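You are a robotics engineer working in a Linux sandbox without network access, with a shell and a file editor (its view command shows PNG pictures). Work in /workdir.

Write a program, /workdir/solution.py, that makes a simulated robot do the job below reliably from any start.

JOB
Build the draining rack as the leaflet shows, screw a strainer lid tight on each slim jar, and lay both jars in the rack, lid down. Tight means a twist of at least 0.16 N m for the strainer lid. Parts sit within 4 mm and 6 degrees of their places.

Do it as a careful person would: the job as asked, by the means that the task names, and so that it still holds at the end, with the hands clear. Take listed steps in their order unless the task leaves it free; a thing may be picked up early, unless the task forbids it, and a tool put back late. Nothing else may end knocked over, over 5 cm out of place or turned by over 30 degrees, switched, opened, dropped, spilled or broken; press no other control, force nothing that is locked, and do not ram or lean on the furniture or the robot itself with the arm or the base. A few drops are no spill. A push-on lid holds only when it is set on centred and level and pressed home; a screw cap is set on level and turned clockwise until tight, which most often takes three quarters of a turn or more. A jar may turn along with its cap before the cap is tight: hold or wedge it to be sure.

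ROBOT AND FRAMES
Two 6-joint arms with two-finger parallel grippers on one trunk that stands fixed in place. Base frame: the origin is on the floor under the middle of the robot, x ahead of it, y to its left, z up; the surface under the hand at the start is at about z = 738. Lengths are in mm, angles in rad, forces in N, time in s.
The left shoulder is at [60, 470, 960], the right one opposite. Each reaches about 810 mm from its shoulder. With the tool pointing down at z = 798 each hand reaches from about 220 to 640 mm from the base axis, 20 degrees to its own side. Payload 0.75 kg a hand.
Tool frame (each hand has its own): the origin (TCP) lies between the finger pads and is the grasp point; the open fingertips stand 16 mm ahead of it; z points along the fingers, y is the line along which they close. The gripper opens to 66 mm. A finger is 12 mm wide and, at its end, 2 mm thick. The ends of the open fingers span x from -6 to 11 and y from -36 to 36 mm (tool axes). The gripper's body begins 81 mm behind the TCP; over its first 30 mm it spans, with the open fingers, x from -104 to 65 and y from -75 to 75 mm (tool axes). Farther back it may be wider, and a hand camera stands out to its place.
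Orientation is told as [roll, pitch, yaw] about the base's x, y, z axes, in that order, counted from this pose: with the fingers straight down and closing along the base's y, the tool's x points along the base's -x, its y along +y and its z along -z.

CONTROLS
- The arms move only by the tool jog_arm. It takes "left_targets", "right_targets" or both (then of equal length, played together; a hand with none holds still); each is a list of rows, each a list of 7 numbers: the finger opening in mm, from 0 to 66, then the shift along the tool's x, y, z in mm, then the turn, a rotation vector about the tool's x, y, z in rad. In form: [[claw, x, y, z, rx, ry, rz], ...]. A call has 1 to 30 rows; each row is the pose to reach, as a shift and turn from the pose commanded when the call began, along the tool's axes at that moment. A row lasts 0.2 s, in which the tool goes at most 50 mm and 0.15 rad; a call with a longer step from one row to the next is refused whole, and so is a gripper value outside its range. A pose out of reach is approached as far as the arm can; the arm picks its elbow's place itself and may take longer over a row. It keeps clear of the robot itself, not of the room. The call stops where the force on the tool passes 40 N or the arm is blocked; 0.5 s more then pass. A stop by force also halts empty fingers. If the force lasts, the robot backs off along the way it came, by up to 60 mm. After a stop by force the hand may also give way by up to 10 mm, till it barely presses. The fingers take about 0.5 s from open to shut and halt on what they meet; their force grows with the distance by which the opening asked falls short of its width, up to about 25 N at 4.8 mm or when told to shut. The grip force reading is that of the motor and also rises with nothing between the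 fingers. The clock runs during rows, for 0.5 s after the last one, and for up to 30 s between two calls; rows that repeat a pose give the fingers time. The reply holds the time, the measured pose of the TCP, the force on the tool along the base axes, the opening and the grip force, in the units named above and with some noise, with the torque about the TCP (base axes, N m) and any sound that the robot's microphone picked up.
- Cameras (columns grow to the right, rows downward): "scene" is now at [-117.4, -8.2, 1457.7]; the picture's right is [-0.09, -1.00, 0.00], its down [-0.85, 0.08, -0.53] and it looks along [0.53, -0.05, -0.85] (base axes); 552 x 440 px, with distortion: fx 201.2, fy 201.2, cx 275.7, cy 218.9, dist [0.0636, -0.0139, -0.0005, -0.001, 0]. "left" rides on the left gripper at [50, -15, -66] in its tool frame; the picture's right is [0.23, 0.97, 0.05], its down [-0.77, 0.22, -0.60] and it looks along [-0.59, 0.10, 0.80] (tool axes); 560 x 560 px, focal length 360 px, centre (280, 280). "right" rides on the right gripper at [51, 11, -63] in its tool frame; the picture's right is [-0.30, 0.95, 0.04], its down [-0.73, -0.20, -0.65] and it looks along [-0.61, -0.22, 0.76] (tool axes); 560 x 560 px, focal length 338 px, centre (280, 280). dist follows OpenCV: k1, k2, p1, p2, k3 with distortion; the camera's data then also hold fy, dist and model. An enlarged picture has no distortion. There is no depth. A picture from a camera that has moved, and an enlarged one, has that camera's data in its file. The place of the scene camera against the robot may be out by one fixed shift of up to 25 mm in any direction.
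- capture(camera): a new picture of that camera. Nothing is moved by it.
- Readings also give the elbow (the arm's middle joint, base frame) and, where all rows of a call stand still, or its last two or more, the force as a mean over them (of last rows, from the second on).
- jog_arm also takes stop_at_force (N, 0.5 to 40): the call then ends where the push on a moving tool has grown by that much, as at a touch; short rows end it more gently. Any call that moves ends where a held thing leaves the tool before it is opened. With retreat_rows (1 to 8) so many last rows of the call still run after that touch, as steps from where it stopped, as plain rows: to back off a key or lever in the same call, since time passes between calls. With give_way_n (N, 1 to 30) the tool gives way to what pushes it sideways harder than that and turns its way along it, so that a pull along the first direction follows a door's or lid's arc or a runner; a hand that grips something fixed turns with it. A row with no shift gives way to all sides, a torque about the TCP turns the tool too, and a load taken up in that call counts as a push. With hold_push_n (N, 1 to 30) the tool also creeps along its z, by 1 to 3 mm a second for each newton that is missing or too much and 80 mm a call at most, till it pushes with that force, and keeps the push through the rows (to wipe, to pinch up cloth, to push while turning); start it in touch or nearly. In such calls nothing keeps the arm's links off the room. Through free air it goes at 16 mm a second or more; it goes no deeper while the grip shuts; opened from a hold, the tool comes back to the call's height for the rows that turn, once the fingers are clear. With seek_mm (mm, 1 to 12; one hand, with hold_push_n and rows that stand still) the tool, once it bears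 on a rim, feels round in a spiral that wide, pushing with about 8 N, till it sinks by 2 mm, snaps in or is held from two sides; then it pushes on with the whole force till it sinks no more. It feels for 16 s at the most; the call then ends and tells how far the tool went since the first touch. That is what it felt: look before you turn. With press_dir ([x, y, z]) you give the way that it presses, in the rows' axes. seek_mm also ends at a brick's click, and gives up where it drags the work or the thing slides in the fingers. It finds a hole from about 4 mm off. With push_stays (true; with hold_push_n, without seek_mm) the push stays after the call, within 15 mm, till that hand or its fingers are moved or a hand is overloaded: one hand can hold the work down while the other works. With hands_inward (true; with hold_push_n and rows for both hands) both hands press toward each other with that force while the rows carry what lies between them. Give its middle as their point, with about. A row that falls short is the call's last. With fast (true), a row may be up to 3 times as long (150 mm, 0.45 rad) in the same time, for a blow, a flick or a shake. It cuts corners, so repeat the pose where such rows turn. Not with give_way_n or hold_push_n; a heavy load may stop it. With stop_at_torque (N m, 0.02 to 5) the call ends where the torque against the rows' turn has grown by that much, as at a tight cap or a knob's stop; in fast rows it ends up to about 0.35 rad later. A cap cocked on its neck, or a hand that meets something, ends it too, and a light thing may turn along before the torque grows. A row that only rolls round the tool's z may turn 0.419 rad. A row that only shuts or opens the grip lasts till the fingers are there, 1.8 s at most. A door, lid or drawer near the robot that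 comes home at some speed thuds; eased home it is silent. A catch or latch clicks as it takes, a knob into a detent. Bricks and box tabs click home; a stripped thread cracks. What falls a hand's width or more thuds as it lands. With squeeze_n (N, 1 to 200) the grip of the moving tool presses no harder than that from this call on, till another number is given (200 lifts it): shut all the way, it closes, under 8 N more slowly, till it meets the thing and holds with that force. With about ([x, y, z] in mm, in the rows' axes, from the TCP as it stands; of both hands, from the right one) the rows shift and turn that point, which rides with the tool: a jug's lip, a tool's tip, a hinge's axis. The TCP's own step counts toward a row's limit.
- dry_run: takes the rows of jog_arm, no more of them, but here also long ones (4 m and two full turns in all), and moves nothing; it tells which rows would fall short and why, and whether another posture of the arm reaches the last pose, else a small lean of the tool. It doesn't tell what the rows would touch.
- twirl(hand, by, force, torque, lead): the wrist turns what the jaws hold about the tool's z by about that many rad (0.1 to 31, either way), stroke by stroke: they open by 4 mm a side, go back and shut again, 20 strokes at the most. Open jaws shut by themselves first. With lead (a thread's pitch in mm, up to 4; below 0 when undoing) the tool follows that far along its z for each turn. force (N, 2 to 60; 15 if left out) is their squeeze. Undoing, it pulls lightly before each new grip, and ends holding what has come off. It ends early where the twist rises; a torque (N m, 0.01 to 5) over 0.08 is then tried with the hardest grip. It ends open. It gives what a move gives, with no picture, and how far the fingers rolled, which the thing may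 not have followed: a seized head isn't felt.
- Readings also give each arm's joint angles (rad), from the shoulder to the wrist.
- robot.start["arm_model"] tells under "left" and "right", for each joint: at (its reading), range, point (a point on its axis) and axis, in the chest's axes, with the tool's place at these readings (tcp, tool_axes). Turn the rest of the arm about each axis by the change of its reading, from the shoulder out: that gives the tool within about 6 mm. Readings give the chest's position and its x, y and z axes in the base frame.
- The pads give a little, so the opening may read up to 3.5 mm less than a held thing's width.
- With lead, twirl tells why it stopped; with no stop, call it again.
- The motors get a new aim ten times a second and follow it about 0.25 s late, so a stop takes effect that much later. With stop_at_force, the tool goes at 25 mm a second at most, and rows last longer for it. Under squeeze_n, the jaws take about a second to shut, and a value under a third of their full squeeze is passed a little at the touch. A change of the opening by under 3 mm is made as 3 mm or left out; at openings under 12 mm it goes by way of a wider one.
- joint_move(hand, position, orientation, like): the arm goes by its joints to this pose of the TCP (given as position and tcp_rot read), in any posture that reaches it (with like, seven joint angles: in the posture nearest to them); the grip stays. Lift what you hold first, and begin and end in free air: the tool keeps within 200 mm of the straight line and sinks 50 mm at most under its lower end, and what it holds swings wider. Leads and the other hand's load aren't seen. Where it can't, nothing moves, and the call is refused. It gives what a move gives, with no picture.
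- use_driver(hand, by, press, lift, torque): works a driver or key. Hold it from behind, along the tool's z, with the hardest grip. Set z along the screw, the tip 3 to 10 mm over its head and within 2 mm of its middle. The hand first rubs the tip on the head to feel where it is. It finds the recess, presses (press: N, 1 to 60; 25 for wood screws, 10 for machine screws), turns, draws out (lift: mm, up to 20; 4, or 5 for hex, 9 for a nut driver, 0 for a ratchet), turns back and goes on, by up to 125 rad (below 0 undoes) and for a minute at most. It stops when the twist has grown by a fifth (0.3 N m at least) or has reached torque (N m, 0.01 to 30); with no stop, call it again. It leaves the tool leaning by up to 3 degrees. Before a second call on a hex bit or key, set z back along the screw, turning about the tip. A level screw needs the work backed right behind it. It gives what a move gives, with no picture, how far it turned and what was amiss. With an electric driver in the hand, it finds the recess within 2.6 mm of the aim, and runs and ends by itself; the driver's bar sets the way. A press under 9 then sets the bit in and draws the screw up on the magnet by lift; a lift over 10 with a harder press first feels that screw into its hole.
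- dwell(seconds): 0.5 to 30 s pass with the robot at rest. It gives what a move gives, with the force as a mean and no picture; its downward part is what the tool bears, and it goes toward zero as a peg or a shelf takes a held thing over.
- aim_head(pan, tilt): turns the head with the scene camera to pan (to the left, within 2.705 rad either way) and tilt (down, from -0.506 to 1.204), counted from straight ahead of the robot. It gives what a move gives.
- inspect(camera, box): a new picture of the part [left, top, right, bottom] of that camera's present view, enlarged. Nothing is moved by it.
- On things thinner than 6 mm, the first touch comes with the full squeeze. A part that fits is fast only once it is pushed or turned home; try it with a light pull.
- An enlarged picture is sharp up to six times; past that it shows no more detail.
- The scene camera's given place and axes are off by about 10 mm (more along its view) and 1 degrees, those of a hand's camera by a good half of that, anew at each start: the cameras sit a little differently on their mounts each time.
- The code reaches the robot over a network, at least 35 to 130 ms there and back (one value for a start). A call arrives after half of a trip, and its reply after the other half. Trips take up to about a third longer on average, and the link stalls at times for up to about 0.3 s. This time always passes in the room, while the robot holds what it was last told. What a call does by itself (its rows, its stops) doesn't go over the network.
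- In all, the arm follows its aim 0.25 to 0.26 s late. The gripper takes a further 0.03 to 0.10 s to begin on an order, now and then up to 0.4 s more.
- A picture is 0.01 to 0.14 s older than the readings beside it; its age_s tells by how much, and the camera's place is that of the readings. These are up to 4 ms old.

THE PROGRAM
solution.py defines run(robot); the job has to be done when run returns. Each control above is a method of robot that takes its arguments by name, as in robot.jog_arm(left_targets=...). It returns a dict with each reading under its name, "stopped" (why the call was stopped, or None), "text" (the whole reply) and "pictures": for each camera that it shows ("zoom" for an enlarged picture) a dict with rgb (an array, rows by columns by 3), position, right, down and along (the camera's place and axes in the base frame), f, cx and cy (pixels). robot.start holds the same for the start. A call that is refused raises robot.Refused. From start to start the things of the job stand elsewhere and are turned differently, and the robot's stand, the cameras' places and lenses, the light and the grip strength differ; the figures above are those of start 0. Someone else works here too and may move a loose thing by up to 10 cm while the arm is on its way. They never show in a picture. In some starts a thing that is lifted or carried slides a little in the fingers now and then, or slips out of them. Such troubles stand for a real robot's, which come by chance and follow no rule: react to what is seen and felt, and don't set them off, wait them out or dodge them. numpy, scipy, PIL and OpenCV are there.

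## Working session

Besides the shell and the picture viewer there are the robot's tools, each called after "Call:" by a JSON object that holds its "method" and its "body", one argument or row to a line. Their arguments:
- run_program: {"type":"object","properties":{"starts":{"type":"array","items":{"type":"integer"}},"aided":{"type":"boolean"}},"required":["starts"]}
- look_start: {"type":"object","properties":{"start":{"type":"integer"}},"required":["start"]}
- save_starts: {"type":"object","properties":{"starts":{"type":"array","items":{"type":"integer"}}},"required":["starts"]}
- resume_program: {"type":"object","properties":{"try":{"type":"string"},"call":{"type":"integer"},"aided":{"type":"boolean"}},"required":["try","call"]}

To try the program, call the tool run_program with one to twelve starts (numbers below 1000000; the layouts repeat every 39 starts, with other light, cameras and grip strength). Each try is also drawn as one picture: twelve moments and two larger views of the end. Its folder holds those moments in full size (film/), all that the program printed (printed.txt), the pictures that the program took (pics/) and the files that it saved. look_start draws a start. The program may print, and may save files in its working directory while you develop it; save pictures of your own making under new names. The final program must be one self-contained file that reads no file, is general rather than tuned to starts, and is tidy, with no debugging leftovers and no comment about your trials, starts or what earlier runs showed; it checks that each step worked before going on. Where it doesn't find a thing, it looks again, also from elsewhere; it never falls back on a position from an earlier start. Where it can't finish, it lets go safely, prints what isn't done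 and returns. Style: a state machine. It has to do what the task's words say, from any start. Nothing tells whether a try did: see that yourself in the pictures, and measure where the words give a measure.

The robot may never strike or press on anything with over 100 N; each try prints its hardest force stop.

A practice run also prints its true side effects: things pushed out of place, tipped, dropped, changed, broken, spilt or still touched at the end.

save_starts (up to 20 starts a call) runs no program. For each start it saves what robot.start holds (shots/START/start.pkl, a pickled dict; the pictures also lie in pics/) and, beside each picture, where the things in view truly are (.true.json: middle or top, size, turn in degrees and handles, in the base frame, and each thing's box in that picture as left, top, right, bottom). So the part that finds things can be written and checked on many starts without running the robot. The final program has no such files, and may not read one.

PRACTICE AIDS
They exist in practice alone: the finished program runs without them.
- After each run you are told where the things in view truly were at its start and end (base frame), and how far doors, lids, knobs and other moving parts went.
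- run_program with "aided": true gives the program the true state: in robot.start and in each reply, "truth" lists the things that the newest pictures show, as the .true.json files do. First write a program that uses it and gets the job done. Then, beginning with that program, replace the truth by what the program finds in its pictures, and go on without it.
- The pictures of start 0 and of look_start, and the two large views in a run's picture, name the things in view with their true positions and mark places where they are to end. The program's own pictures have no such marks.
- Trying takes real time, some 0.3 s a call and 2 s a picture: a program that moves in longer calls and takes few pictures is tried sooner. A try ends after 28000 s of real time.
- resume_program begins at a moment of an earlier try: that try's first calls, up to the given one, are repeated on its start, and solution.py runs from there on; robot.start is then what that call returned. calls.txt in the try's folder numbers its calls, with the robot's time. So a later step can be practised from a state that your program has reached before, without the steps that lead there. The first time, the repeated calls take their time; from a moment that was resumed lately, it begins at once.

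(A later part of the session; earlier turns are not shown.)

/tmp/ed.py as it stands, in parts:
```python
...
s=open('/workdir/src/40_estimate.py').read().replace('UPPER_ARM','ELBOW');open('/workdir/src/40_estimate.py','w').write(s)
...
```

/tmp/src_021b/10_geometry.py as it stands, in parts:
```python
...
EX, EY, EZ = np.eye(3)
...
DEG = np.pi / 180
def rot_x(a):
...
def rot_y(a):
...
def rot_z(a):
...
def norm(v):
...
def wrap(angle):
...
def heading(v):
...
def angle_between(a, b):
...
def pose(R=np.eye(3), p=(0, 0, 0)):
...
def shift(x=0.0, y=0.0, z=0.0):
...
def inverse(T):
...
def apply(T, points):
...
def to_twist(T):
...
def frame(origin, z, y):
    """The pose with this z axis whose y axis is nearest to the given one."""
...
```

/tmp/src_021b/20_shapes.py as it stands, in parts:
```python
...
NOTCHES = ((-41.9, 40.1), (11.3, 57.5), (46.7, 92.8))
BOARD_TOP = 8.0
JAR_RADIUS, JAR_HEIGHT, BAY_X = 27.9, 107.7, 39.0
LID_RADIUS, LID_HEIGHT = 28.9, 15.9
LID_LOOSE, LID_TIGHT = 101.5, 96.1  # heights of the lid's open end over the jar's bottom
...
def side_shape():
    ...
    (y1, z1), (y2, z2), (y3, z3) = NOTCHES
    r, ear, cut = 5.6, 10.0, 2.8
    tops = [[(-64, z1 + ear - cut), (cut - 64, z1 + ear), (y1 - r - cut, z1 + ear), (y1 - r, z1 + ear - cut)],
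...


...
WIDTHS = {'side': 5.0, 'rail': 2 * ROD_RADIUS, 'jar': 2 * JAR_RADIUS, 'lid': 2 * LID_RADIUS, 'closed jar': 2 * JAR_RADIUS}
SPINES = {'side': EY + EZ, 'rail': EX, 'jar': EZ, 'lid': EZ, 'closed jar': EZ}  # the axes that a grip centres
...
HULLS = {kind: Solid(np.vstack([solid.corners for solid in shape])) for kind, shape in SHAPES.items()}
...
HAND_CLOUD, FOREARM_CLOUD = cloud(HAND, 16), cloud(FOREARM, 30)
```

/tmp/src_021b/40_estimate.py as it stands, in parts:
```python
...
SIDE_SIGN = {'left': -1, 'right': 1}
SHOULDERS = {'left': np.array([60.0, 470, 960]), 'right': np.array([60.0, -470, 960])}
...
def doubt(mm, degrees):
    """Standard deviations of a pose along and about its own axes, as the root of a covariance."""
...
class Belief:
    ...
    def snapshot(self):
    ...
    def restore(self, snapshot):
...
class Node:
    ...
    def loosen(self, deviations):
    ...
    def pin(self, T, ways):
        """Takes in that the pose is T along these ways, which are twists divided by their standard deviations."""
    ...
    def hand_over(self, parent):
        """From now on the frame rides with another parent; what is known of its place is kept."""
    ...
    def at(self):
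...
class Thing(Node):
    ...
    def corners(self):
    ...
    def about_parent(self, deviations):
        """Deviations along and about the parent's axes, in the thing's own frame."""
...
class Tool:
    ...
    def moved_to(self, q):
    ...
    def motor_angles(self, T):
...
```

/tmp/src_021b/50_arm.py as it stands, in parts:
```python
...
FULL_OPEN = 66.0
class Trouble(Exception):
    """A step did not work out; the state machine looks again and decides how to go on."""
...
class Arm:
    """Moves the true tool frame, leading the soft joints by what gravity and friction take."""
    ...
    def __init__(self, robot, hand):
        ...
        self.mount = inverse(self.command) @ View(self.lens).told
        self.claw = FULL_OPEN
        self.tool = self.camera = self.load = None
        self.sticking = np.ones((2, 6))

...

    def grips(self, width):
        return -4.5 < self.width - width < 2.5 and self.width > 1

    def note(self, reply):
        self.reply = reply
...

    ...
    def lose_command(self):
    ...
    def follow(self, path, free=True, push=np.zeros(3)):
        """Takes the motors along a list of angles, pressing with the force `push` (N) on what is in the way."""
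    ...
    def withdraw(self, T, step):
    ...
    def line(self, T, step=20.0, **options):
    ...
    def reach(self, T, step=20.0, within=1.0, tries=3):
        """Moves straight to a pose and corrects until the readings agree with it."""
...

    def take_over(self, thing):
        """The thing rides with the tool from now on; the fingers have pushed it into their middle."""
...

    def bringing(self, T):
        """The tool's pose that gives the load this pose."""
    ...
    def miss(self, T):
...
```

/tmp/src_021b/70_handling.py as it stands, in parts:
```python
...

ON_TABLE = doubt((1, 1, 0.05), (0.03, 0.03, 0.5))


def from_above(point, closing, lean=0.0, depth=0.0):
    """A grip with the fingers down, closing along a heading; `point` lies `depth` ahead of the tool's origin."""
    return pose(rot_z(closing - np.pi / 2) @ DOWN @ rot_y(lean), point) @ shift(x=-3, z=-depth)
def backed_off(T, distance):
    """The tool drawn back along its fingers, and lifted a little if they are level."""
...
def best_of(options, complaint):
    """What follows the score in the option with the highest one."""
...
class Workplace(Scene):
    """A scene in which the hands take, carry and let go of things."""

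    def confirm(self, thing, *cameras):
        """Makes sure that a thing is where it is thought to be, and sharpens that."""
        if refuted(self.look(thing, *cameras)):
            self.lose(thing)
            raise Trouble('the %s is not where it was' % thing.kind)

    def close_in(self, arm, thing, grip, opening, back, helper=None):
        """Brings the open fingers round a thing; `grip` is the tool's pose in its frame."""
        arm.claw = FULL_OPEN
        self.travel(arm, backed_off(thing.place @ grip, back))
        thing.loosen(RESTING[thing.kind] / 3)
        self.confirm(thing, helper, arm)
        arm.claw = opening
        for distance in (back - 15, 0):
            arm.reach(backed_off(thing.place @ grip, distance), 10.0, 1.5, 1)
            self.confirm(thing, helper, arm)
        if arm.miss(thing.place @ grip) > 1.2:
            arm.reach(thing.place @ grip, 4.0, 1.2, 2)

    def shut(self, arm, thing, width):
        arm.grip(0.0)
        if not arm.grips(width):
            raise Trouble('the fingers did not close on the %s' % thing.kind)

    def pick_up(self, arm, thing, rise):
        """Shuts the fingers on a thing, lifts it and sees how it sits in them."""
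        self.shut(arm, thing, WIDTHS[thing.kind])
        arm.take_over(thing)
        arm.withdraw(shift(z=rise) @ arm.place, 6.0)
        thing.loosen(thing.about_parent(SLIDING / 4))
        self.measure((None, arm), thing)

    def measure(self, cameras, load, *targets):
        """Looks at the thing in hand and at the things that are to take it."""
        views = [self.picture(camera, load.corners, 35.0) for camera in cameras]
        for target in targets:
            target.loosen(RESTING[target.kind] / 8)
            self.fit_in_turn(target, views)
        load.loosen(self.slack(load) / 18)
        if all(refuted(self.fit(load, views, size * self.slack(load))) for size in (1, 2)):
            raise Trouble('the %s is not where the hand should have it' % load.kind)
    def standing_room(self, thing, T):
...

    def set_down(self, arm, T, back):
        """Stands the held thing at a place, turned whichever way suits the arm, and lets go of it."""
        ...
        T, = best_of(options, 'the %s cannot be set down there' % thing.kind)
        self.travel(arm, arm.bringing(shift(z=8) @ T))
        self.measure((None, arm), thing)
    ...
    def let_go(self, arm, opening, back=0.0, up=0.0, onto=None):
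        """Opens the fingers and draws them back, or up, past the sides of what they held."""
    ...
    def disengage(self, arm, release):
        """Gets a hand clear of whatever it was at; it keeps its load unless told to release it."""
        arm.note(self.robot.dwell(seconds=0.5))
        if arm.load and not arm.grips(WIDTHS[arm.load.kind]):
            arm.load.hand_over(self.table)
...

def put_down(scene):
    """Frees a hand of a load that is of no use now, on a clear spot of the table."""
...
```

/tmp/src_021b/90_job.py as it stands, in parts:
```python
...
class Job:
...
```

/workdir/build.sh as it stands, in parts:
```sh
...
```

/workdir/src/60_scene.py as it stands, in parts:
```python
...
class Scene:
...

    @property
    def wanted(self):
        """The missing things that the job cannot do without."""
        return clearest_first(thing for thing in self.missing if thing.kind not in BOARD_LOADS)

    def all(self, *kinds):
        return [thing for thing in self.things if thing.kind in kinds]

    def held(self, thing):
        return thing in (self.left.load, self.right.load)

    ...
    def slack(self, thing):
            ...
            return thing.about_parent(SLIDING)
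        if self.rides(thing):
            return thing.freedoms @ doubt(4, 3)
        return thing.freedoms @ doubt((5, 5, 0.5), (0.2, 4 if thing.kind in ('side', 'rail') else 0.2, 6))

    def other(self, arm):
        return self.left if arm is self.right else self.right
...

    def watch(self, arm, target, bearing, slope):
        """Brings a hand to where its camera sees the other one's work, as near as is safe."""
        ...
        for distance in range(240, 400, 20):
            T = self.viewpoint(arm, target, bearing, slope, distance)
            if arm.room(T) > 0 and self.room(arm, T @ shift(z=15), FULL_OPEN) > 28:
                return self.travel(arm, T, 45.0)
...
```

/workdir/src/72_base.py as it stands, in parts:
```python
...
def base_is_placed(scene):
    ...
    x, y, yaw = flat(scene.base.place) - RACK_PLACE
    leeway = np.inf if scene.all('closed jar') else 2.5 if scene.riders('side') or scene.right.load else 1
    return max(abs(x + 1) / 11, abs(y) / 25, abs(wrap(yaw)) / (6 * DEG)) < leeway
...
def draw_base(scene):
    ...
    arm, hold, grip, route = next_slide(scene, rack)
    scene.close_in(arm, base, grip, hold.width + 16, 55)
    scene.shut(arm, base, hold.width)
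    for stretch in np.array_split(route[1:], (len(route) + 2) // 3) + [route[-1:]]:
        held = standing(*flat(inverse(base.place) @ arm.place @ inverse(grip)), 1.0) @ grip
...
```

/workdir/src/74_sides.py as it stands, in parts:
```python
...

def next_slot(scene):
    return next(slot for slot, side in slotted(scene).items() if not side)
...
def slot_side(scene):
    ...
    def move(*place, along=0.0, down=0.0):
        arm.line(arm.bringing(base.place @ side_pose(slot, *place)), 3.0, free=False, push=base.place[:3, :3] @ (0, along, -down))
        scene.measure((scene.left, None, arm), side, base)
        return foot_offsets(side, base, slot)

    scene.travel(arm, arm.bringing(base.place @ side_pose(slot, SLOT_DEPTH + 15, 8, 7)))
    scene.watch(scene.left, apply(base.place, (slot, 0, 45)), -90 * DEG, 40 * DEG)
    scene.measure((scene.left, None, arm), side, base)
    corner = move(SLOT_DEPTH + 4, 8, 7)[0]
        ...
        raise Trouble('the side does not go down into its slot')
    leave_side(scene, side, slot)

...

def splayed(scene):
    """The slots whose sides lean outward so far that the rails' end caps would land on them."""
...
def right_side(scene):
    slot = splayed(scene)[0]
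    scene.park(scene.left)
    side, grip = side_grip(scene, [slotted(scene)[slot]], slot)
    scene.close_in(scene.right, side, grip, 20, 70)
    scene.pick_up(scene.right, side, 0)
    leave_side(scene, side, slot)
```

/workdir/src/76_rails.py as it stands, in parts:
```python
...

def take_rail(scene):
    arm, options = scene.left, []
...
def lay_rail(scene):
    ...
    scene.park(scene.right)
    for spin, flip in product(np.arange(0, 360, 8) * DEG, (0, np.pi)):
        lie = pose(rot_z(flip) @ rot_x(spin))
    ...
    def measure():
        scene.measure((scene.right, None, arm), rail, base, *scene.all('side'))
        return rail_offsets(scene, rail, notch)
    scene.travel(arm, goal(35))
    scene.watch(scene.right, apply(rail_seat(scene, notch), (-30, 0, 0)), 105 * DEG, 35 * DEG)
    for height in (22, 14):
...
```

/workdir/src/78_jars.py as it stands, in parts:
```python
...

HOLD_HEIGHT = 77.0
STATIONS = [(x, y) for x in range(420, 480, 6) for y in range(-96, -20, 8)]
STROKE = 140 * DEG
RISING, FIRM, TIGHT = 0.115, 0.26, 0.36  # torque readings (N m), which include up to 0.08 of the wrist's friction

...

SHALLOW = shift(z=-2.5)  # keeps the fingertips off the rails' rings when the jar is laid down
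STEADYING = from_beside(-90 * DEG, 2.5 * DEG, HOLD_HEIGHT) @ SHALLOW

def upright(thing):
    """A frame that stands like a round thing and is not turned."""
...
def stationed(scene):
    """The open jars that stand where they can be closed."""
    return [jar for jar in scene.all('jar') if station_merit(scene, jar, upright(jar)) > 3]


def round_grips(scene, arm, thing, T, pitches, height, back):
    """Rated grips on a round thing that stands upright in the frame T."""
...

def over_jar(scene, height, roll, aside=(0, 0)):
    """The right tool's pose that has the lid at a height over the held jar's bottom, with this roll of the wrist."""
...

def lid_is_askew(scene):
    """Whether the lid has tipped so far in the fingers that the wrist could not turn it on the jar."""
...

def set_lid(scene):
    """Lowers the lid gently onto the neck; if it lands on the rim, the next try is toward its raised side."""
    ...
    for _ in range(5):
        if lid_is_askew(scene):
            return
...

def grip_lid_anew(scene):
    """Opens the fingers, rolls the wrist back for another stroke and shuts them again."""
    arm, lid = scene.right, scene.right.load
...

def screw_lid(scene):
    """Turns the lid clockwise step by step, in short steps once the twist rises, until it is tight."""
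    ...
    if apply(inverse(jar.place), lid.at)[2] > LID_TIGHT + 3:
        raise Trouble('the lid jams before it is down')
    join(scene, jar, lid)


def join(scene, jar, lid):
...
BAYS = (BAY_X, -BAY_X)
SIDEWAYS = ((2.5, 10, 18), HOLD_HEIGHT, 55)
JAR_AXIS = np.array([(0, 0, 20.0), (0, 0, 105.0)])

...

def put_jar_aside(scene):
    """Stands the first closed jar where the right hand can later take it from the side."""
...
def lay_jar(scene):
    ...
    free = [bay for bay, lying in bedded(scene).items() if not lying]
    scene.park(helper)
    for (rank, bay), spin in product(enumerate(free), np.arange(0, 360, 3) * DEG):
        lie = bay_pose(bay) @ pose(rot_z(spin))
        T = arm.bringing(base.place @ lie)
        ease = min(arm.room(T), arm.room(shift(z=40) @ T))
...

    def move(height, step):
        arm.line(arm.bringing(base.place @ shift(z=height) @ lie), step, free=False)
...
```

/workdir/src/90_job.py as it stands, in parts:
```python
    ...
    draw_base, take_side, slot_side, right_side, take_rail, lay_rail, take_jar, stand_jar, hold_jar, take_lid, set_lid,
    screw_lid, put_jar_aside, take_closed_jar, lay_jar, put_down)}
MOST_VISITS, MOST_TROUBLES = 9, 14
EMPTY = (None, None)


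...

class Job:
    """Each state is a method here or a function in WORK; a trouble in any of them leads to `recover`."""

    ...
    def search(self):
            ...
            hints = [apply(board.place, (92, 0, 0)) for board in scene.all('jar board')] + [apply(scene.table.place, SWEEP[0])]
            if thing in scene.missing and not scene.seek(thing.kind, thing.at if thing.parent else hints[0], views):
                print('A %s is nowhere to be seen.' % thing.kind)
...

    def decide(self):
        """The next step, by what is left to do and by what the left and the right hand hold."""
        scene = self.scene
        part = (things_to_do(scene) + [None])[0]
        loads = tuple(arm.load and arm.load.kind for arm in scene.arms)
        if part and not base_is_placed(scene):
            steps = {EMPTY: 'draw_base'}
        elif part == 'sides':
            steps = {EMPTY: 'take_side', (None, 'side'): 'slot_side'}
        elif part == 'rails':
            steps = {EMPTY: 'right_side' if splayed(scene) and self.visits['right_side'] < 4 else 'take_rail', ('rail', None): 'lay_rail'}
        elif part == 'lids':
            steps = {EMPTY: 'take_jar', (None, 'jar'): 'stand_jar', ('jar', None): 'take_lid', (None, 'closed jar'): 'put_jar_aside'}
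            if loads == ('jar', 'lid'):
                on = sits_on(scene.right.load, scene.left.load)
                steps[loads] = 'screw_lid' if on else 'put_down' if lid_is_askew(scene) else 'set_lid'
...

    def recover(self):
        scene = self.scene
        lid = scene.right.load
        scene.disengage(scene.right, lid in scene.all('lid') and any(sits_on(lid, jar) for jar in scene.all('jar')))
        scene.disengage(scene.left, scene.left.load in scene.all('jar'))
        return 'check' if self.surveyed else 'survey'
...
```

```bash
cd /workdir && cat > /tmp/e.py <<'EOF'
from sub import sub, between
# ---- arm
f='src/50_arm.py'
sub(f,"        self.claw = FULL_OPEN\n","        self.claw = self.span = FULL_OPEN\n")
between(f,"    def grips(self, width):","    def note",'''    @property
    def gripping(self):
        """Whether the fingers stand as far apart as the thing that they were last shut on is wide."""
        return -4.5 < self.width - self.span < 2.5 and self.width > 1

''')
between(f,"    def take_over","    def bringing",'''    def shut(self, thing, grip):
        self.span = grip.width
        self.grip(0.0)
        if not self.gripping:
            raise Trouble('the fingers did not close on the %s' % thing.kind)

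    def take_over(self, thing, grip):
        """Shuts the fingers, which push the thing into their middle; it rides with the tool from now on."""
        self.shut(thing, grip)
        thing.hand_over(self.tool)
        thing.loosen(thing.about_parent(doubt((0.7, 2, 0.7), (1.5, 0.3, 1.5))))
        pinched, closing = grip.T[:3, 3] * SPINES[thing.kind], thing.T[1, :3]
        thing.pin(shift(y=-apply(thing.T, pinched)[1]) @ thing.T, np.r_[closing, np.cross(pinched, closing)][None] / 0.4)
        self.load = thing

''')
# ---- thing
f='src/40_estimate.py'
sub(f,'''    @property
    def freedoms(self):''','''    @property
    def middle(self):
        return apply(self.place, HULLS[self.kind].centre)

    @property
    def toppled(self):
        return abs(self.place[2, 0]) > 0.07 if self.kind == 'rail' else self.place[2, 2] < np.cos(8 * DEG)

    @property
    def freedoms(self):''')
f='src/60_scene.py'
sub(f,"        if self.rides(thing):\n            return thing.freedoms","        if self.rides(thing) or thing.toppled:\n            return thing.freedoms")
sub(f,'''    def other(self, arm):''','''    @property
    def carrier(self):
        """The arm whose load is dealt with first."""
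        return self.right if self.right.load else self.left

    def other(self, arm):''')
# ---- handling
f='src/70_handling.py'
sub(f,"ON_TABLE = doubt((1, 1, 0.05), (0.03, 0.03, 0.5))\n",'''ON_TABLE = doubt((1, 1, 0.05), (0.03, 0.03, 0.5))
WORK_MIDDLE = np.array([360.0, -55.0])
ENOUGH_ROOM = {'side': 7, 'rail': 5, 'jar': 10, 'lid': 10, 'closed jar': 10}
Grip = namedtuple('Grip', 'T width opening back merit', defaults=[0.0])  # T is the tool's pose in the thing's frame
''')
between(f,"    def confirm(self","    def measure",'''    def confirm(self, thing, *cameras):
        """Makes sure that a thing is where it is thought to be, and sharpens that."""
        if refuted(self.look(thing, *cameras)):
            if not self.held(thing):
                self.lose(thing)
            raise Trouble('the %s is not where it was' % thing.kind)

    def grip_options(self, arm, thing, grips, place=None):
        """Rates those of the grips that the arm can take on a thing, where it is or at another place."""
        place, enough, options = thing.place if place is None else place, ENOUGH_ROOM[thing.kind], []
        but = [thing] + [other for other in self.arms if not other.load]
        for grip in grips(self, arm, place):
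            T = place @ grip.T
            ease = min(arm.room(T), arm.room(backed_off(T, grip.back)))
            if ease < 0.07 or apply(T, HAND_CLOUD)[:, 2].min() < self.table.at[2] + 6:
                continue
            points = np.array([arm.points(backed_off(T, way), grip.opening, False) for way in (0, 15)])
            rooms = np.minimum(self.gaps(points, arm, but), points[..., 2] - self.table.at[2]).min(axis=1).clip(max=enough)
            if rooms.min() > -3:
                options.append((grip.merit + rooms.min() + 0.3 * rooms[1] + 10 * min(ease, 0.25), arm, thing, grip))
        return options

    def close_in(self, arm, thing, grip, helper=None):
        """Brings the open fingers round a thing."""
        arm.claw = FULL_OPEN
        self.travel(arm, backed_off(thing.place @ grip.T, grip.back))
        thing.loosen(RESTING[thing.kind] / 3)
        self.confirm(thing, helper, arm)
        arm.claw = grip.opening
        for distance in (grip.back - 15, 0):
            arm.reach(backed_off(thing.place @ grip.T, distance), 10.0, 1.5, 1)
            self.confirm(thing, helper, arm)
        if arm.miss(thing.place @ grip.T) > 1.2:
            arm.reach(thing.place @ grip.T, 4.0, 1.2, 2)

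    def take(self, usual, things, grips, rise):
        """Picks up one of the things, first any that lies in the way, with the usual hand unless the other does far better."""
        things = [thing for thing in things if norm(thing.middle[:2] - WORK_MIDDLE) < 210] or things
        options = [(score + 8 * (arm is usual), arm, *rest) for free, thing in product(self.arms, things) if not free.load
                   for score, arm, *rest in self.grip_options(free, thing, grips)]
        arm, thing, grip = best_of(options, 'no hand gets at the %s' % things[0].kind)
        if not self.other(arm).load:
            self.park(self.other(arm))
        self.close_in(arm, thing, grip)
        arm.take_over(thing, grip)
        arm.withdraw(shift(z=rise) @ arm.place, 6.0)
        thing.loosen(thing.about_parent(SLIDING / 4))
        self.measure((None, arm), thing)

''')
between(f,"    def set_down","        self.travel(arm, arm.bringing(shift(z=8)",'''    def landing(self, arm, places):
        """The best of the rated places at which the arm can stand its load, turned whichever way suits it."""
        for _, place in sorted(places, key=lambda rated: -rated[0]):
            options = []
            for T in [place @ spin for spin in turned(np.eye(4), 12)]:
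                goal = arm.bringing(T)
                if min(arm.room(goal), arm.room(backed_off(goal, 70))) > 0.07:
                    room = min(self.room(arm, backed_off(goal, way), FULL_OPEN, loaded=False) for way in (0, 30, 60))
                    if room > 3:
                        options.append((min(room, 15) - 3 * norm(to_twist(inverse(arm.place) @ goal)[3:]), T))
            if options:
                return max(options, key=lambda option: option[0])[1]
        raise Trouble('there is no place to set the %s down' % arm.load.kind)

    def set_down(self, arm, places, back):
        """Stands the held thing at one of the rated places and lets go of it."""
        thing, T = arm.load, self.landing(arm, places)
''')
sub(f,"if arm.load and not arm.grips(WIDTHS[arm.load.kind]):","if arm.load and not arm.gripping:")
between(f,"def put_down",None,'')
# ---- base
f='src/72_base.py'
sub(f,'''    scene.close_in(arm, base, grip, hold.width + 16, 55)
    scene.shut(arm, base, hold.width)
''','''    pinch = Grip(grip, hold.width, hold.width + 16, 55)
    scene.close_in(arm, base, pinch)
    arm.shut(base, pinch)
''')
sub(f,"scene.riders('side') or scene.right.load","scene.riders('side') or scene.carrier.load")
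# ---- sides
f='src/74_sides.py'
between(f,"def next_slot","    def move(",'''def open_slot(scene, arm, T, margin=0.02):
    """The first empty slot in which the arm can stand a side when the tool has the pose T on it, or None."""
    for slot in [slot for slot, side in slotted(scene).items() if not side]:
        goal = scene.base.place @ side_pose(slot) @ T
        if goal[2, 2] < -0.6 and min(arm.room(goal), arm.room(backed_off(goal, 70))) > margin:
            return slot
    return None


def face_grips(scene, arm, place):
    """Grips over a side's top edge, as deep as may be and best such that the arm gets it into a slot."""
    for (rank, (y, z)), lean, roll in product(enumerate(SIDE_TOPS), (0, -0.2, 0.2, -0.45, 0.45), (0, np.pi)):
        fitting = open_slot(scene, arm, from_above((0, y, z - 24), roll, lean, 16), 0.07) is not None
        for depth in (32, 24, 17, 12):
            T = from_above((0, y, z - depth), roll, lean, 16)
            if z - depth >= 28 and HULLS['side'].gaps(inverse(T), HAND_CLOUD).min() >= 8:
                merit = 6 * fitting + depth / 8 - 0.3 * rank - 0.1 * roll - 3 * abs(lean)
                yield Grip(T, WIDTHS['side'], SIDE_OPENING, 70, merit)


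def side_grips(scene, arm, place):
    """A side that lies flat is pinched edgewise, one finger in a notch and the other at its end."""
    yield from face_grips(scene, arm, place)
    for (y, z), face, roll, lean, depth in product(NOTCHES, (-1, 1), (-1, 1), (0, -0.35, 0.35), (13, 8, 2)):
        wall, end = y + NOTCH_RADIUS * np.sign(y), 64 * np.sign(y)
        T = pose(rot_y(face * np.pi / 2), (0, (wall + end) / 2, z + 4.5)) @ from_above((0, 0, 0), roll * np.pi / 2, lean, depth)
        yield Grip(T, abs(end - wall), abs(end - wall) + 8.5, 55, -5 - depth / 1.5 - 4 * abs(lean) - abs(y) / 40)


def take_side(scene):
    scene.take(scene.right, [side for side in scene.all('side') if side not in slotted(scene).values()], side_grips, 35)


def slot_side(scene):
    """Lets one foot corner find the slot, slides it to the slot's end and tips the side down."""
    arm, base = scene.carrier, scene.base
    helper, side, slot = scene.other(arm), arm.load, open_slot(scene, arm, inverse(arm.load.T))

''')
sub(f,"        scene.measure((scene.left, None, arm), side, base)","        scene.measure((helper, None, arm), side, base)")
sub(f,'''    scene.travel(arm, arm.bringing(base.place @ side_pose(slot, SLOT_DEPTH + 15, 8, 7)))
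    scene.watch(scene.left, apply(base.place, (slot, 0, 45)), -90 * DEG, 40 * DEG)
    scene.measure((scene.left, None, arm), side, base)''','''    scene.park(helper)
    scene.travel(arm, arm.bringing(base.place @ side_pose(slot, SLOT_DEPTH + 15, 8, 7)))
    scene.watch(helper, apply(base.place, (slot, 0, 45)), 90 * DEG, 40 * DEG)
    scene.measure((helper, None, arm), side, base)''')
between(f,"    leave_side(scene, side, slot)","def splayed",'''    leave_side(scene, slot)


def leave_side(scene, slot):
    arm, side, base = scene.carrier, scene.carrier.load, scene.base
    for push in (10, 0):
        arm.line(arm.bringing(base.place @ side_pose(slot)), 3.0, free=False, push=-push * EZ)
    scene.let_go(arm, 24, 70, onto=base)
    side.loosen(doubt(0.5, (0.3, 2, 0.3)))
    scene.measure((scene.other(arm), None, arm), side, base)


''')
between(f,"    slot = splayed(scene)[0]",None,'''    slot = splayed(scene)[0]
    scene.take(scene.right, [slotted(scene)[slot]], face_grips, 0)
    leave_side(scene, slot)


''')
sub('src/60_scene.py',"            T = self.viewpoint(arm, target, bearing, slope, distance)\n            if arm.room","            T = self.viewpoint(arm, target, inward * SIDE_SIGN[arm.hand], slope, distance)\n            if arm.room")
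sub('src/60_scene.py',"def watch(self, arm, target, bearing, slope)","def watch(self, arm, target, inward, slope)")
f='src/20_shapes.py'
sub(f,"BOARD_TOP = 8.0\n","NOTCH_RADIUS, BOARD_TOP = 5.6, 8.0\n")
sub(f,"r, ear, cut = 5.6, 10.0, 2.8","r, ear, cut = NOTCH_RADIUS, 10.0, 2.8")
# ---- rails
f='src/76_rails.py'
between(f,"def take_rail","    for spin, flip in",'''def rail_grips(scene, arm, place):
    """Grips from above, best in the rod's middle and as deep as the ground under it allows."""
    along = place[:3, 0]
    level = inverse(place) @ frame(place[:3, 3], EZ - along[2] * along, np.cross(EZ, along))
    for x, lean, roll, depth in product((0, -39, 39), RAIL_LEANS, (-np.pi / 2, np.pi / 2), (1, 6)):
        T = level @ pose(rot_x(lean)) @ from_above((x, 0, 0), roll, 0, depth)
        yield Grip(T, WIDTHS['rail'], 24, 55, 0.2 * (place @ T)[1, 0] - abs(x) / 6 - 3 * abs(lean) - 0.9 * depth)


def take_rail(scene):
    scene.take(scene.left, [rail for rail in scene.all('rail') if rail not in notched(scene)], rail_grips, 30)


def lay_rail(scene):
    arm, base, options = scene.carrier, scene.base, []
    helper, rail, notch = scene.other(arm), arm.load, notched(scene).index(None)
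    scene.park(helper)
''')
sub(f,"scene.measure((scene.right, None, arm), rail","scene.measure((helper, None, arm), rail")
sub(f,"scene.watch(scene.right, apply(rail_seat(scene, notch), (-30, 0, 0)), 105","scene.watch(helper, apply(rail_seat(scene, notch), (30 * SIDE_SIGN[arm.hand], 0, 0)), 105")
# ---- jars
f='src/78_jars.py'
between(f,"SHALLOW = ","def upright",'''STEADYING = from_beside(-90 * DEG, 2.5 * DEG, HOLD_HEIGHT) @ shift(z=-2.5)


''')
sub(f,"if station_merit(scene, jar, upright(jar)) > 3]","if not jar.toppled and station_merit(scene, jar, upright(jar)) > 3]")
between(f,"def round_grips","def over_jar",'''def round_grips(arm, place, kind, merits, height, back, offset=np.eye(4)):
    """Grips all round a thing's axis, at the pitches for which there are merits; a hand best points away from its shoulder."""
    for (pitch, merit), bearing in product(merits.items(), np.arange(0, 360, 12) * DEG):
        T = from_beside(bearing, pitch * DEG, height) @ offset
        pointing = (place @ T)[:3, :3] @ (EZ - EX)
        aside = abs(wrap(heading(pointing) - heading(place[:3, 3] - SHOULDERS[arm.hand])))
        yield Grip(T, WIDTHS[kind], FULL_OPEN, back, merit - aside)


def jar_grips(scene, arm, place):
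    yield from round_grips(arm, place, 'jar', {70: 0, 60: -1.5, 80: -3, 50: -4.5, 35: -6, 20: -8}, HOLD_HEIGHT, 70)
    yield from round_grips(arm, place, 'jar', {40: -10}, HOLD_HEIGHT, 70, pose(rot_z(np.pi)))


def take_jar(scene):
    scene.take(scene.right, scene.all('jar'), jar_grips, 12)


def stand_jar(scene):
    arm, places = scene.carrier, [scene.table.place @ shift(x, y) for x, y in STATIONS]
    scene.set_down(arm, [(station_merit(scene, arm.load, T), T) for T in places], 70)


def hold_jar(scene):
    jar = stationed(scene)[0]
    grip = Grip(inverse(jar.place) @ upright(jar) @ STEADYING, WIDTHS['jar'], FULL_OPEN, 55)
    scene.watch(scene.right, jar.at + 60 * EZ, 75 * DEG, 45 * DEG)
    scene.close_in(scene.left, jar, grip, scene.right)
    scene.left.take_over(jar, grip)
    scene.measure((scene.right, None), jar)


def jar_is_steadied(scene):
    return scene.left.load in scene.all('jar') and angle_between(scene.left.place[:3, 2], STEADYING[:3, 2]) < 12 * DEG


def sits_on(lid, jar):
    T = inverse(jar.place) @ lid.place
    return norm(T[:2, 3]) < 4 and LID_TIGHT - 4 < T[2, 3] < LID_LOOSE + 2.5 and T[2, 2] > np.cos(5 * DEG)


def begun_lids(scene):
    return [lid for lid in scene.all('lid') if any(sits_on(lid, jar) for jar in scene.all('jar'))]


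def turning_grips(scene, arm, place):
    return round_grips(arm, place, 'lid', {90: 0}, LID_GRIP_HEIGHT, 50, shift(x=-3))


def lid_grips(scene, arm, place):
    """Besides the grips for turning a lid, those that only fetch it: slanting ones, and ones over its open end."""
    yield from turning_grips(scene, arm, place)
    for end in (np.eye(4), pose(rot_x(np.pi), (0, 0, LID_HEIGHT))):
        for grip in round_grips(arm, place @ end, 'lid', {90: -5, 70: -7, 55: -9}, 4, 50, shift(x=-3, z=-16)):
            yield grip._replace(T=end @ grip.T)


def stray_lids(scene):
    """The lids that lie where the jar is to be held, or where the right hand cannot take them for turning."""
    return [lid for lid in scene.all('lid') if lid not in begun_lids(scene) and (
        norm(lid.at[:2] - np.mean(STATIONS, axis=0)) < 110 or not scene.grip_options(scene.right, lid, turning_grips))]


def take_lid(scene):
    begun = [lid for lid in scene.all('lid') if scene.left.load and sits_on(lid, scene.left.load)]
    scene.take(scene.right, begun or stray_lids(scene) or scene.all('lid'), lid_grips, 0 if begun else 30)


''')
sub(f,"HOLD_HEIGHT = 77.0\n","HOLD_HEIGHT, LID_GRIP_HEIGHT = 77.0, 18.5\n")
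between(f,"def lid_is_askew","def set_lid",'''def lid_tilt(arm):
    """How far the held lid's axis is from that about which the wrist turns."""
    return angle_between(arm.load.T[:3, 2], -EZ)


''')
sub(f,"        if lid_is_askew(scene):","        if lid_tilt(arm) > MOST_LID_TILT:")
sub(f,"STROKE = 140 * DEG\n","STROKE, MOST_LID_TILT = 140 * DEG, 5.5 * DEG\n")
between(f,"def grip_lid_anew","def screw_lid",'''def grip_lid_anew(scene, roll):
    """Opens the fingers, gives the wrist this roll and shuts them again, well down on the lid."""
    arm, lid = scene.right, scene.right.load
    height, slid = apply(inverse(scene.left.load.place), lid.at)[2], lid.T[2, 3] - LID_GRIP_HEIGHT
    way = [over_jar(scene, height, between) for between in np.linspace(arm.tool.q[5], roll, 36)]
    arm.line(way[0], 25.0, free=False)
    arm.grip(FULL_OPEN)
    arm.follow([arm.tool.motor_angles(T @ shift(z=z)) for T, z in zip(way, np.linspace(0, slid, len(way)))], free=False)
    lid.T = shift(z=-slid) @ lid.T
    arm.shut(lid, WIDTHS['lid'])
    lid.loosen(lid.about_parent(SLIDING / 5))
    scene.measure((scene.left, arm), lid)


''')
sub(f,"            grip_lid_anew(scene)\n","            grip_lid_anew(scene, -STROKE)\n")
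sub(f,"        raise Trouble('the lid jams before it is down')\n","        raise Trouble('the lid jams before it is down')\n    if lid.T[2, 3] > LID_GRIP_HEIGHT + 4:\n        grip_lid_anew(scene, arm.tool.q[5])\n")
sub(f,"SIDEWAYS = ((2.5, 10, 18), HOLD_HEIGHT, 55)\n","")
between(f,"def put_jar_aside","    def move(height",'''def laying_grips(scene, arm, place):
    return round_grips(arm, place, 'jar', {2.5: 0, 10: -1.5, 18: -3}, HOLD_HEIGHT, 55, shift(z=-2.5))


def closed_jar_grips(scene, arm, place):
    yield from laying_grips(scene, arm, place)
    yield from (grip._replace(merit=grip.merit - 16) for grip in jar_grips(scene, arm, place))


def put_jar_aside(scene):
    """Stands a closed jar where the hand can later take it from the side."""
    arm, jar, places = scene.carrier, scene.carrier.load, []
    for x, y in product((310, 340, 370), (-230, -260, -290)):
        T = scene.table.place @ shift(x, y * SIDE_SIGN[arm.hand])
        merit = max([option[0] for option in scene.grip_options(arm, jar, laying_grips, T)], default=-20)
        places.append((merit + scene.standing_room(jar, T) - norm(T[:3, 3] - jar.at) / 50, T))
    scene.set_down(arm, places, 40)


def take_closed_jar(scene):
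    scene.take(scene.right, [jar for jar in scene.all('closed jar') if jar not in bedded(scene).values()], closed_jar_grips, 15)


def bay_options(scene):
    """Rates the ways to lay the held jar into an empty bay."""
    arm, options = scene.carrier, []
    free = [bay for bay, lying in bedded(scene).items() if not lying]
    for (rank, bay), spin in product(enumerate(free), np.arange(0, 360, 3) * DEG):
        lie = bay_pose(bay) @ pose(rot_z(spin))
        T = arm.bringing(scene.base.place @ lie)
        ease = min(arm.room(T), arm.room(shift(z=40) @ T))
        if T[2, 2] < -0.3 and ease > 0:
            room = scene.room(arm, T, but=[scene.other(arm)], loaded=False)
            options.append((min(room, 6) + 100 * min(ease, 0.045) - 5 * rank, bay, lie))
    return options


def lay_jar(scene):
    arm, base = scene.carrier, scene.base
    helper, jar = scene.other(arm), arm.load
    scene.park(helper)
    bay, lie = best_of(bay_options(scene), 'the hand does not get at the bays')

''')
open('/workdir/src/80_mishaps.py','w').write('''# ---------------------------------------------------------------- loads that cannot be used as they are held

OFFER_PLACES = ((400, 0, 250), (330, 0, 290))


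def offer(scene, giver, grips):
    """The pose in which to hold a load out so that the other hand gets the best grip on it."""
    now, options = scene.belief.snapshot(), []
    for place, inward, pitch, roll in product(OFFER_PLACES, (90, 120), (10, 45), range(0, 360, 90)):
        T = scene.table.place @ shift(*place) @ from_beside(inward * DEG * SIDE_SIGN[giver.hand], pitch * DEG, 0)
        T = T @ pose(rot_z(roll * DEG))
        if giver.room(T) > 0.1 and scene.room(giver, T) > 20:
            giver.tool.moved_to(giver.tool.motor_angles(T))
            options += [(option[0], T) for option in scene.grip_options(scene.other(giver), giver.load, grips)]
            scene.belief.restore(now)
    return best_of(options, 'the hands cannot meet')[0]


def pass_on(scene):
    """Gives the load to the other hand, which takes it by its free end."""
    giver, thing = scene.carrier, scene.carrier.load
    taker, grips = scene.other(giver), face_grips if thing.kind == 'side' else turning_grips
    scene.park(taker)
    scene.travel(giver, offer(scene, giver, grips), 25.0)
    scene.measure((None, giver), thing)
    grip = best_of(scene.grip_options(taker, thing, grips), 'the hands cannot meet')[-1]
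    scene.close_in(taker, thing, grip, giver)
    taker.take_over(thing, grip)
    giver.load = None
    scene.let_go(giver, min(giver.span + 8.5, FULL_OPEN), 60)
    thing.loosen(thing.about_parent(SLIDING / 4))
    scene.measure((giver, None, taker), thing)


def put_down(scene):
    """Frees a hand on a clear spot of the table, as near to the right arm as a lid has to be."""
    arm, thing, places = scene.carrier, scene.carrier.load, []
    if not scene.other(arm).load:
        scene.park(scene.other(arm))
    for x, y in product((300, 360, 420), range(-440, 480, 40)):
        T = scene.table.place @ shift(x, y, -HULLS[thing.kind].corners[:, 2].min())
        if -y * SIDE_SIGN[arm.hand] > (0 if arm is scene.left and thing.kind == 'lid' else 170):
            home = SHOULDERS['right'] if thing.kind == 'lid' else thing.at
            places.append((scene.standing_room(thing, T) - norm(T[:3, 3] - home) / 10, T))
    scene.set_down(arm, places, 70)


''')
# ---- job
f='src/90_job.py'
sub(f,"lay_jar, put_down)}","lay_jar, pass_on, put_down)}")
sub(f,"EMPTY = (None, None)\n","")
between(f,"    def decide(self):","    def recover",'''    def decide(self):
        """The next step, by what is left to do and by what the hands hold."""
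        scene = self.scene
        part = (things_to_do(scene) + [None])[0]
        if part and not base_is_placed(scene):
            part = 'base'
        if scene.carrier.load:
            return step_for_load(scene, part)
        if part == 'rails' and splayed(scene) and self.visits['right_side'] < 4:
            return 'right_side'
        if part == 'lids':
            return 'take_lid' if stray_lids(scene) else 'hold_jar' if stationed(scene) else 'take_jar'
        return {'base': 'draw_base', 'sides': 'take_side', 'rails': 'take_rail', 'jars': 'take_closed_jar'}.get(part, 'finish')

''')
sub(f,'''class Job:
''','''def step_for_load(scene, part):
    """What to do with the thing in hand while this part of the job is due."""
    arm, load = scene.carrier, scene.carrier.load
    if (part, load.kind) == ('sides', 'side'):
        return 'slot_side' if open_slot(scene, arm, inverse(load.T)) else 'pass_on'
    if (part, load.kind) == ('rails', 'rail'):
        return 'lay_rail'
    if (part, load.kind) == ('lids', 'jar'):
        return 'take_lid' if jar_is_steadied(scene) else 'stand_jar'
    if (part, load.kind) == ('lids', 'lid'):
        if jar_is_steadied(scene) and sits_on(load, scene.left.load):
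            return 'screw_lid'
        if lid_tilt(arm) > 90 * DEG and not scene.other(arm).load:
            return 'pass_on'
        if lid_tilt(arm) <= MOST_LID_TILT and arm is scene.right:
            return 'set_lid' if jar_is_steadied(scene) else 'hold_jar' if stationed(scene) else 'put_down'
    if load.kind == 'closed jar':
        return 'lay_jar' if part == 'jars' and bay_options(scene) else 'put_jar_aside'
    return 'put_down'


class Job:
''')
sub(f,'''        lid = scene.right.load
        scene.disengage(scene.right, lid in scene.all('lid') and any(sits_on(lid, jar) for jar in scene.all('jar')))
        scene.disengage(scene.left, scene.left.load in scene.all('jar'))''','''        scene.disengage(scene.right, scene.right.load in begun_lids(scene))
        scene.disengage(scene.left, jar_is_steadied(scene))''')
sub(f,"thing.at if thing.parent else","thing.middle if thing.parent else")
f='src/50_arm.py'
sub(f,"    def shut(self, thing, grip):\n        self.span = grip.width","    def shut(self, thing, width):\n        self.span = width")
sub(f,"        self.shut(thing, grip)\n","        self.shut(thing, grip.width)\n")
sub('src/72_base.py','''    pinch = Grip(grip, hold.width, hold.width + 16, 55)
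    scene.close_in(arm, base, pinch)
    arm.shut(base, pinch)
''','''    scene.close_in(arm, base, Grip(grip, hold.width, hold.width + 16, 55))
    arm.shut(base, hold.width)
''')
EOF
./py /tmp/e.py && ./build.sh dev/harness.py && tail -c 300 src/70_handling.py | cat -A | tail -5
```

```text
        elif arm.load or self.room(arm, arm.place) < 20:$
            self.let_go(arm, min(max(arm.width, arm.claw) + 12, FULL_OPEN), 60)$
        arm.anchor()$
$
$
```

```bash
cd /workdir && cat > dev/drop.py <<'EOF'
# ======== dev: drops things on purpose to practise the recovery
DROP={'side':1,'rail':1,'jar':1,'lid':1,'closed jar':1};SEED=0
MOST_VISITS,MOST_TROUBLES=14,30
_send=Arm.send
class Drop: rng=None; plan={}
def send(s,commands,**o):
    if Drop.rng is None: Drop.rng=np.random.default_rng([SEED,int(abs(s.robot.start['left_position'][1])*10)])
    L=s.load
    if L and Dev.state not in('screw_lid','hold_jar','recover','right_side','give_up') and not(s.hand=='left' and L.kind=='jar') and s.claw==0 and len(commands)>3:
        key=(int(L.slots[0]),L.kind)
        if key not in Drop.plan: Drop.plan[key]=int(Drop.rng.integers(4,55)) if Drop.rng.random()<DROP.get(L.kind,0) else 10**6
        left=Drop.plan[key]
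        if left<len(commands):
            Drop.plan[key]=10**6
            if left>20: _send(s,commands[:left-12]);commands=commands[left-12:];left=12
            part=(commands+commands[-1:]*3)[:left+2]
            rows=[[0.0 if i<left else min(66.0,s.span+25),*to_twist(inverse(s.command)@T).tolist()] for i,T in enumerate(part+part[-1:]*2)]
            try: s.note(s.robot.jog_arm(**{s.hand+'_targets':rows}))
            except s.robot.Refused: return _send(s,commands,**o)
            s.command=part[-1];_send(s,[s.command]*4);s.lose_command()
            log('DROPPED',L.kind,(L.middle-Dev.job.scene.table.at).round(),s.width)
            return 'dropped on purpose'
        Drop.plan[key]-=len(commands)
    return _send(s,commands,**o)
Arm.send=send
EOF
cat >> dev/harness.py <<'EOF'
_close=Workplace.close_in
def close_in(s,arm,thing,grip,helper=None):
    log('GRIP',arm.hand,thing.kind,(thing.middle-s.table.at).round(),grip.T[:3,3].round(),'z',(thing.place@grip.T)[:3,2].round(1),'w %.0f m %.1f'%(grip.width,grip.merit));_close(s,arm,thing,grip,helper)
Workplace.close_in=close_in
_sightings=sightings
def sightings(views,kind,*a):
    r=_sightings(views,kind,*a)
    if a[-1]: log('FOUND',kind,*[f'{apply(s.T,HULLS[kind].centre).round()} tilt {np.arcsin(s.T[2,0])/DEG if kind=="rail" else np.arccos(np.clip(s.T[2,2],-1,1))/DEG:.0f} ev {s.evidence:.0f} sh {s.share:.2f}' for s in r])
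    return r
EOF
./build.sh dev/harness.py dev/drop.py && cat > /tmp/t1.py <<'EOF'
from again import *
import again as A
# offline check of the grip choices in recorded states
for run in ('021_start7','021_start4'):
    for line in open(f'/workdir/runs/{run}/log.txt'):
        if 'STATE take_' in line or 'STATE put_jar' in line or 'STATE stand_jar' in line or 'STATE lay_jar' in line:
            n=int(line[1:].split()[0]);st=line.split()[-1]
            u=A._U(open(f'/workdir/runs/{run}/job{n}.pkl','rb'));u.robot=None;job,_=u.load();sc=job.scene;Dev.job=job;Dev.offline=1
            sc.park=lambda a:None
            def ci(arm,thing,grip,helper=None): raise End(f'{arm.hand} {thing.middle.round()} {grip.T[:3,3].round()} z {(thing.place@grip.T)[:3,2].round(2)} m {grip.merit:.1f} q6 {arm.tool.motor_angles(thing.place@grip.T)[5]:.1f}')
            def tr(arm,T,*a): raise End(f'{arm.hand} to {T[:3,3].round()}')
            sc.close_in=ci;sc.travel=tr;t=time.time()
            d=job.decide()
            try: WORK[st](sc)
            except (End,Trouble) as e: A._print(n,st,'' if d==st else d,e,'%.1fs'%(time.time()-t))
EOF
cd /tmp/w && /workdir/py /tmp/t1.py
```

```text
115 take_side draw_base right [ 557. -432.  792.] [ 0. 22. 64.] z [ 0.   -0.02 -1.  ] m 10.0 q6 0.1 2.2s
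165 take_side  right [ 556. -385.  793.] [ 0. 22. 64.] z [-0.   -0.01 -1.  ] m 10.0 q6 0.2 1.2s
216 take_rail  left [511. 242. 760.] [-3.  0.  1.] z [-0.  0. -1.] m -0.7 q6 -1.1 1.1s
264 take_rail  left [510. 242. 760.] [-3.  0.  1.] z [-0.  0. -1.] m -0.7 q6 -1.1 0.7s
311 take_rail  left [620. 246. 759.] [-3.  1.  6.] z [ 0.17  0.01 -0.98] m -5.7 q6 -1.1 0.3s
356 take_jar  right [ 593. -302.  796.] [ 0.  0. 77.] z [ 0.34  0.07 -0.94] m -0.1 q6 0.1 1.7s
374 stand_jar  right to [463. -56. 818.] 1.0s
401 take_lid  right [ 508. -245.  751.] [ 3.  1. 18.] z [ 0. -0. -1.] m -0.1 q6 0.0 2.0s
477 put_jar_aside  right to [ 372. -228.  858.] 2.6s
486 take_jar  right [ 608. -211.  796.] [ 0.  0. 77.] z [ 0.32  0.14 -0.94] m -0.0 q6 0.0 0.7s
500 stand_jar  right to [462. -56. 820.] 0.9s
522 take_lid  right [ 517. -330.  751.] [ 3.  1. 18.] z [ 0.01 -0.01 -1.  ] m -0.1 q6 0.1 0.9s
595 lay_jar  left to [324. -10. 858.] 0.3s
622 take_closed_jar  right [ 372. -230.  790.] [ 0. -2. 77.] z [-0.31  0.95 -0.04] m -1.2 q6 -2.8 1.3s
637 lay_jar  right to [322. -90. 859.] 0.3s
126 take_side  right [ 508. -378.  807.] [ 0. 22. 84.] z [ 0.    0.01 -1.  ] m 7.5 q6 0.4 3.2s
176 take_side  right [ 507. -379.  810.] [ 0. 22. 64.] z [-0.  0. -1.] m 10.0 q6 0.4 1.5s
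230 take_rail  left [498. 285. 778.] [-3. -0.  1.] z [-0.  0. -1.] m -0.7 q6 -1.1 1.5s
271 take_rail  left [390. 268. 779.] [-3. -0.  1.] z [-0.  0. -1.] m -0.7 q6 -0.9 1.0s
312 take_rail  left [444. 276. 779.] [-3. -0.  1.] z [-0.  0. -1.] m -0.7 q6 -1.0 0.5s
353 take_jar  right [ 551. -205.  815.] [ 0.  0. 77.] z [ 0.32  0.14 -0.94] m -0.1 q6 0.2 1.9s
367 stand_jar  right to [445. -88. 837.] 1.0s
393 take_lid  right [ 481. -192.  769.] [ 3.  0. 18.] z [ 0.01 -0.   -1.  ] m -0.6 q6 0.6 1.3s
465 put_jar_aside  right to [ 371. -229.  877.] 2.6s
475 take_jar  right [ 551. -205.  815.] [ 0.  0. 77.] z [ 0.32  0.14 -0.94] m -0.1 q6 0.2 0.9s
491 stand_jar  right to [444. -88. 837.] 1.0s
517 take_lid  right [ 481. -192.  769.] [ 2.  2. 18.] z [ 0.01 -0.   -1.  ] m -0.0 q6 0.0 1.0s
595 lay_jar  left to [303.  -4. 876.] 0.4s
622 take_closed_jar  right [ 371. -231.  809.] [-0. -2. 77.] z [-0.1   0.99 -0.04] m -1.0 q6 -2.8 1.3s
636 lay_jar  right to [310. -83. 876.] 0.2s
```

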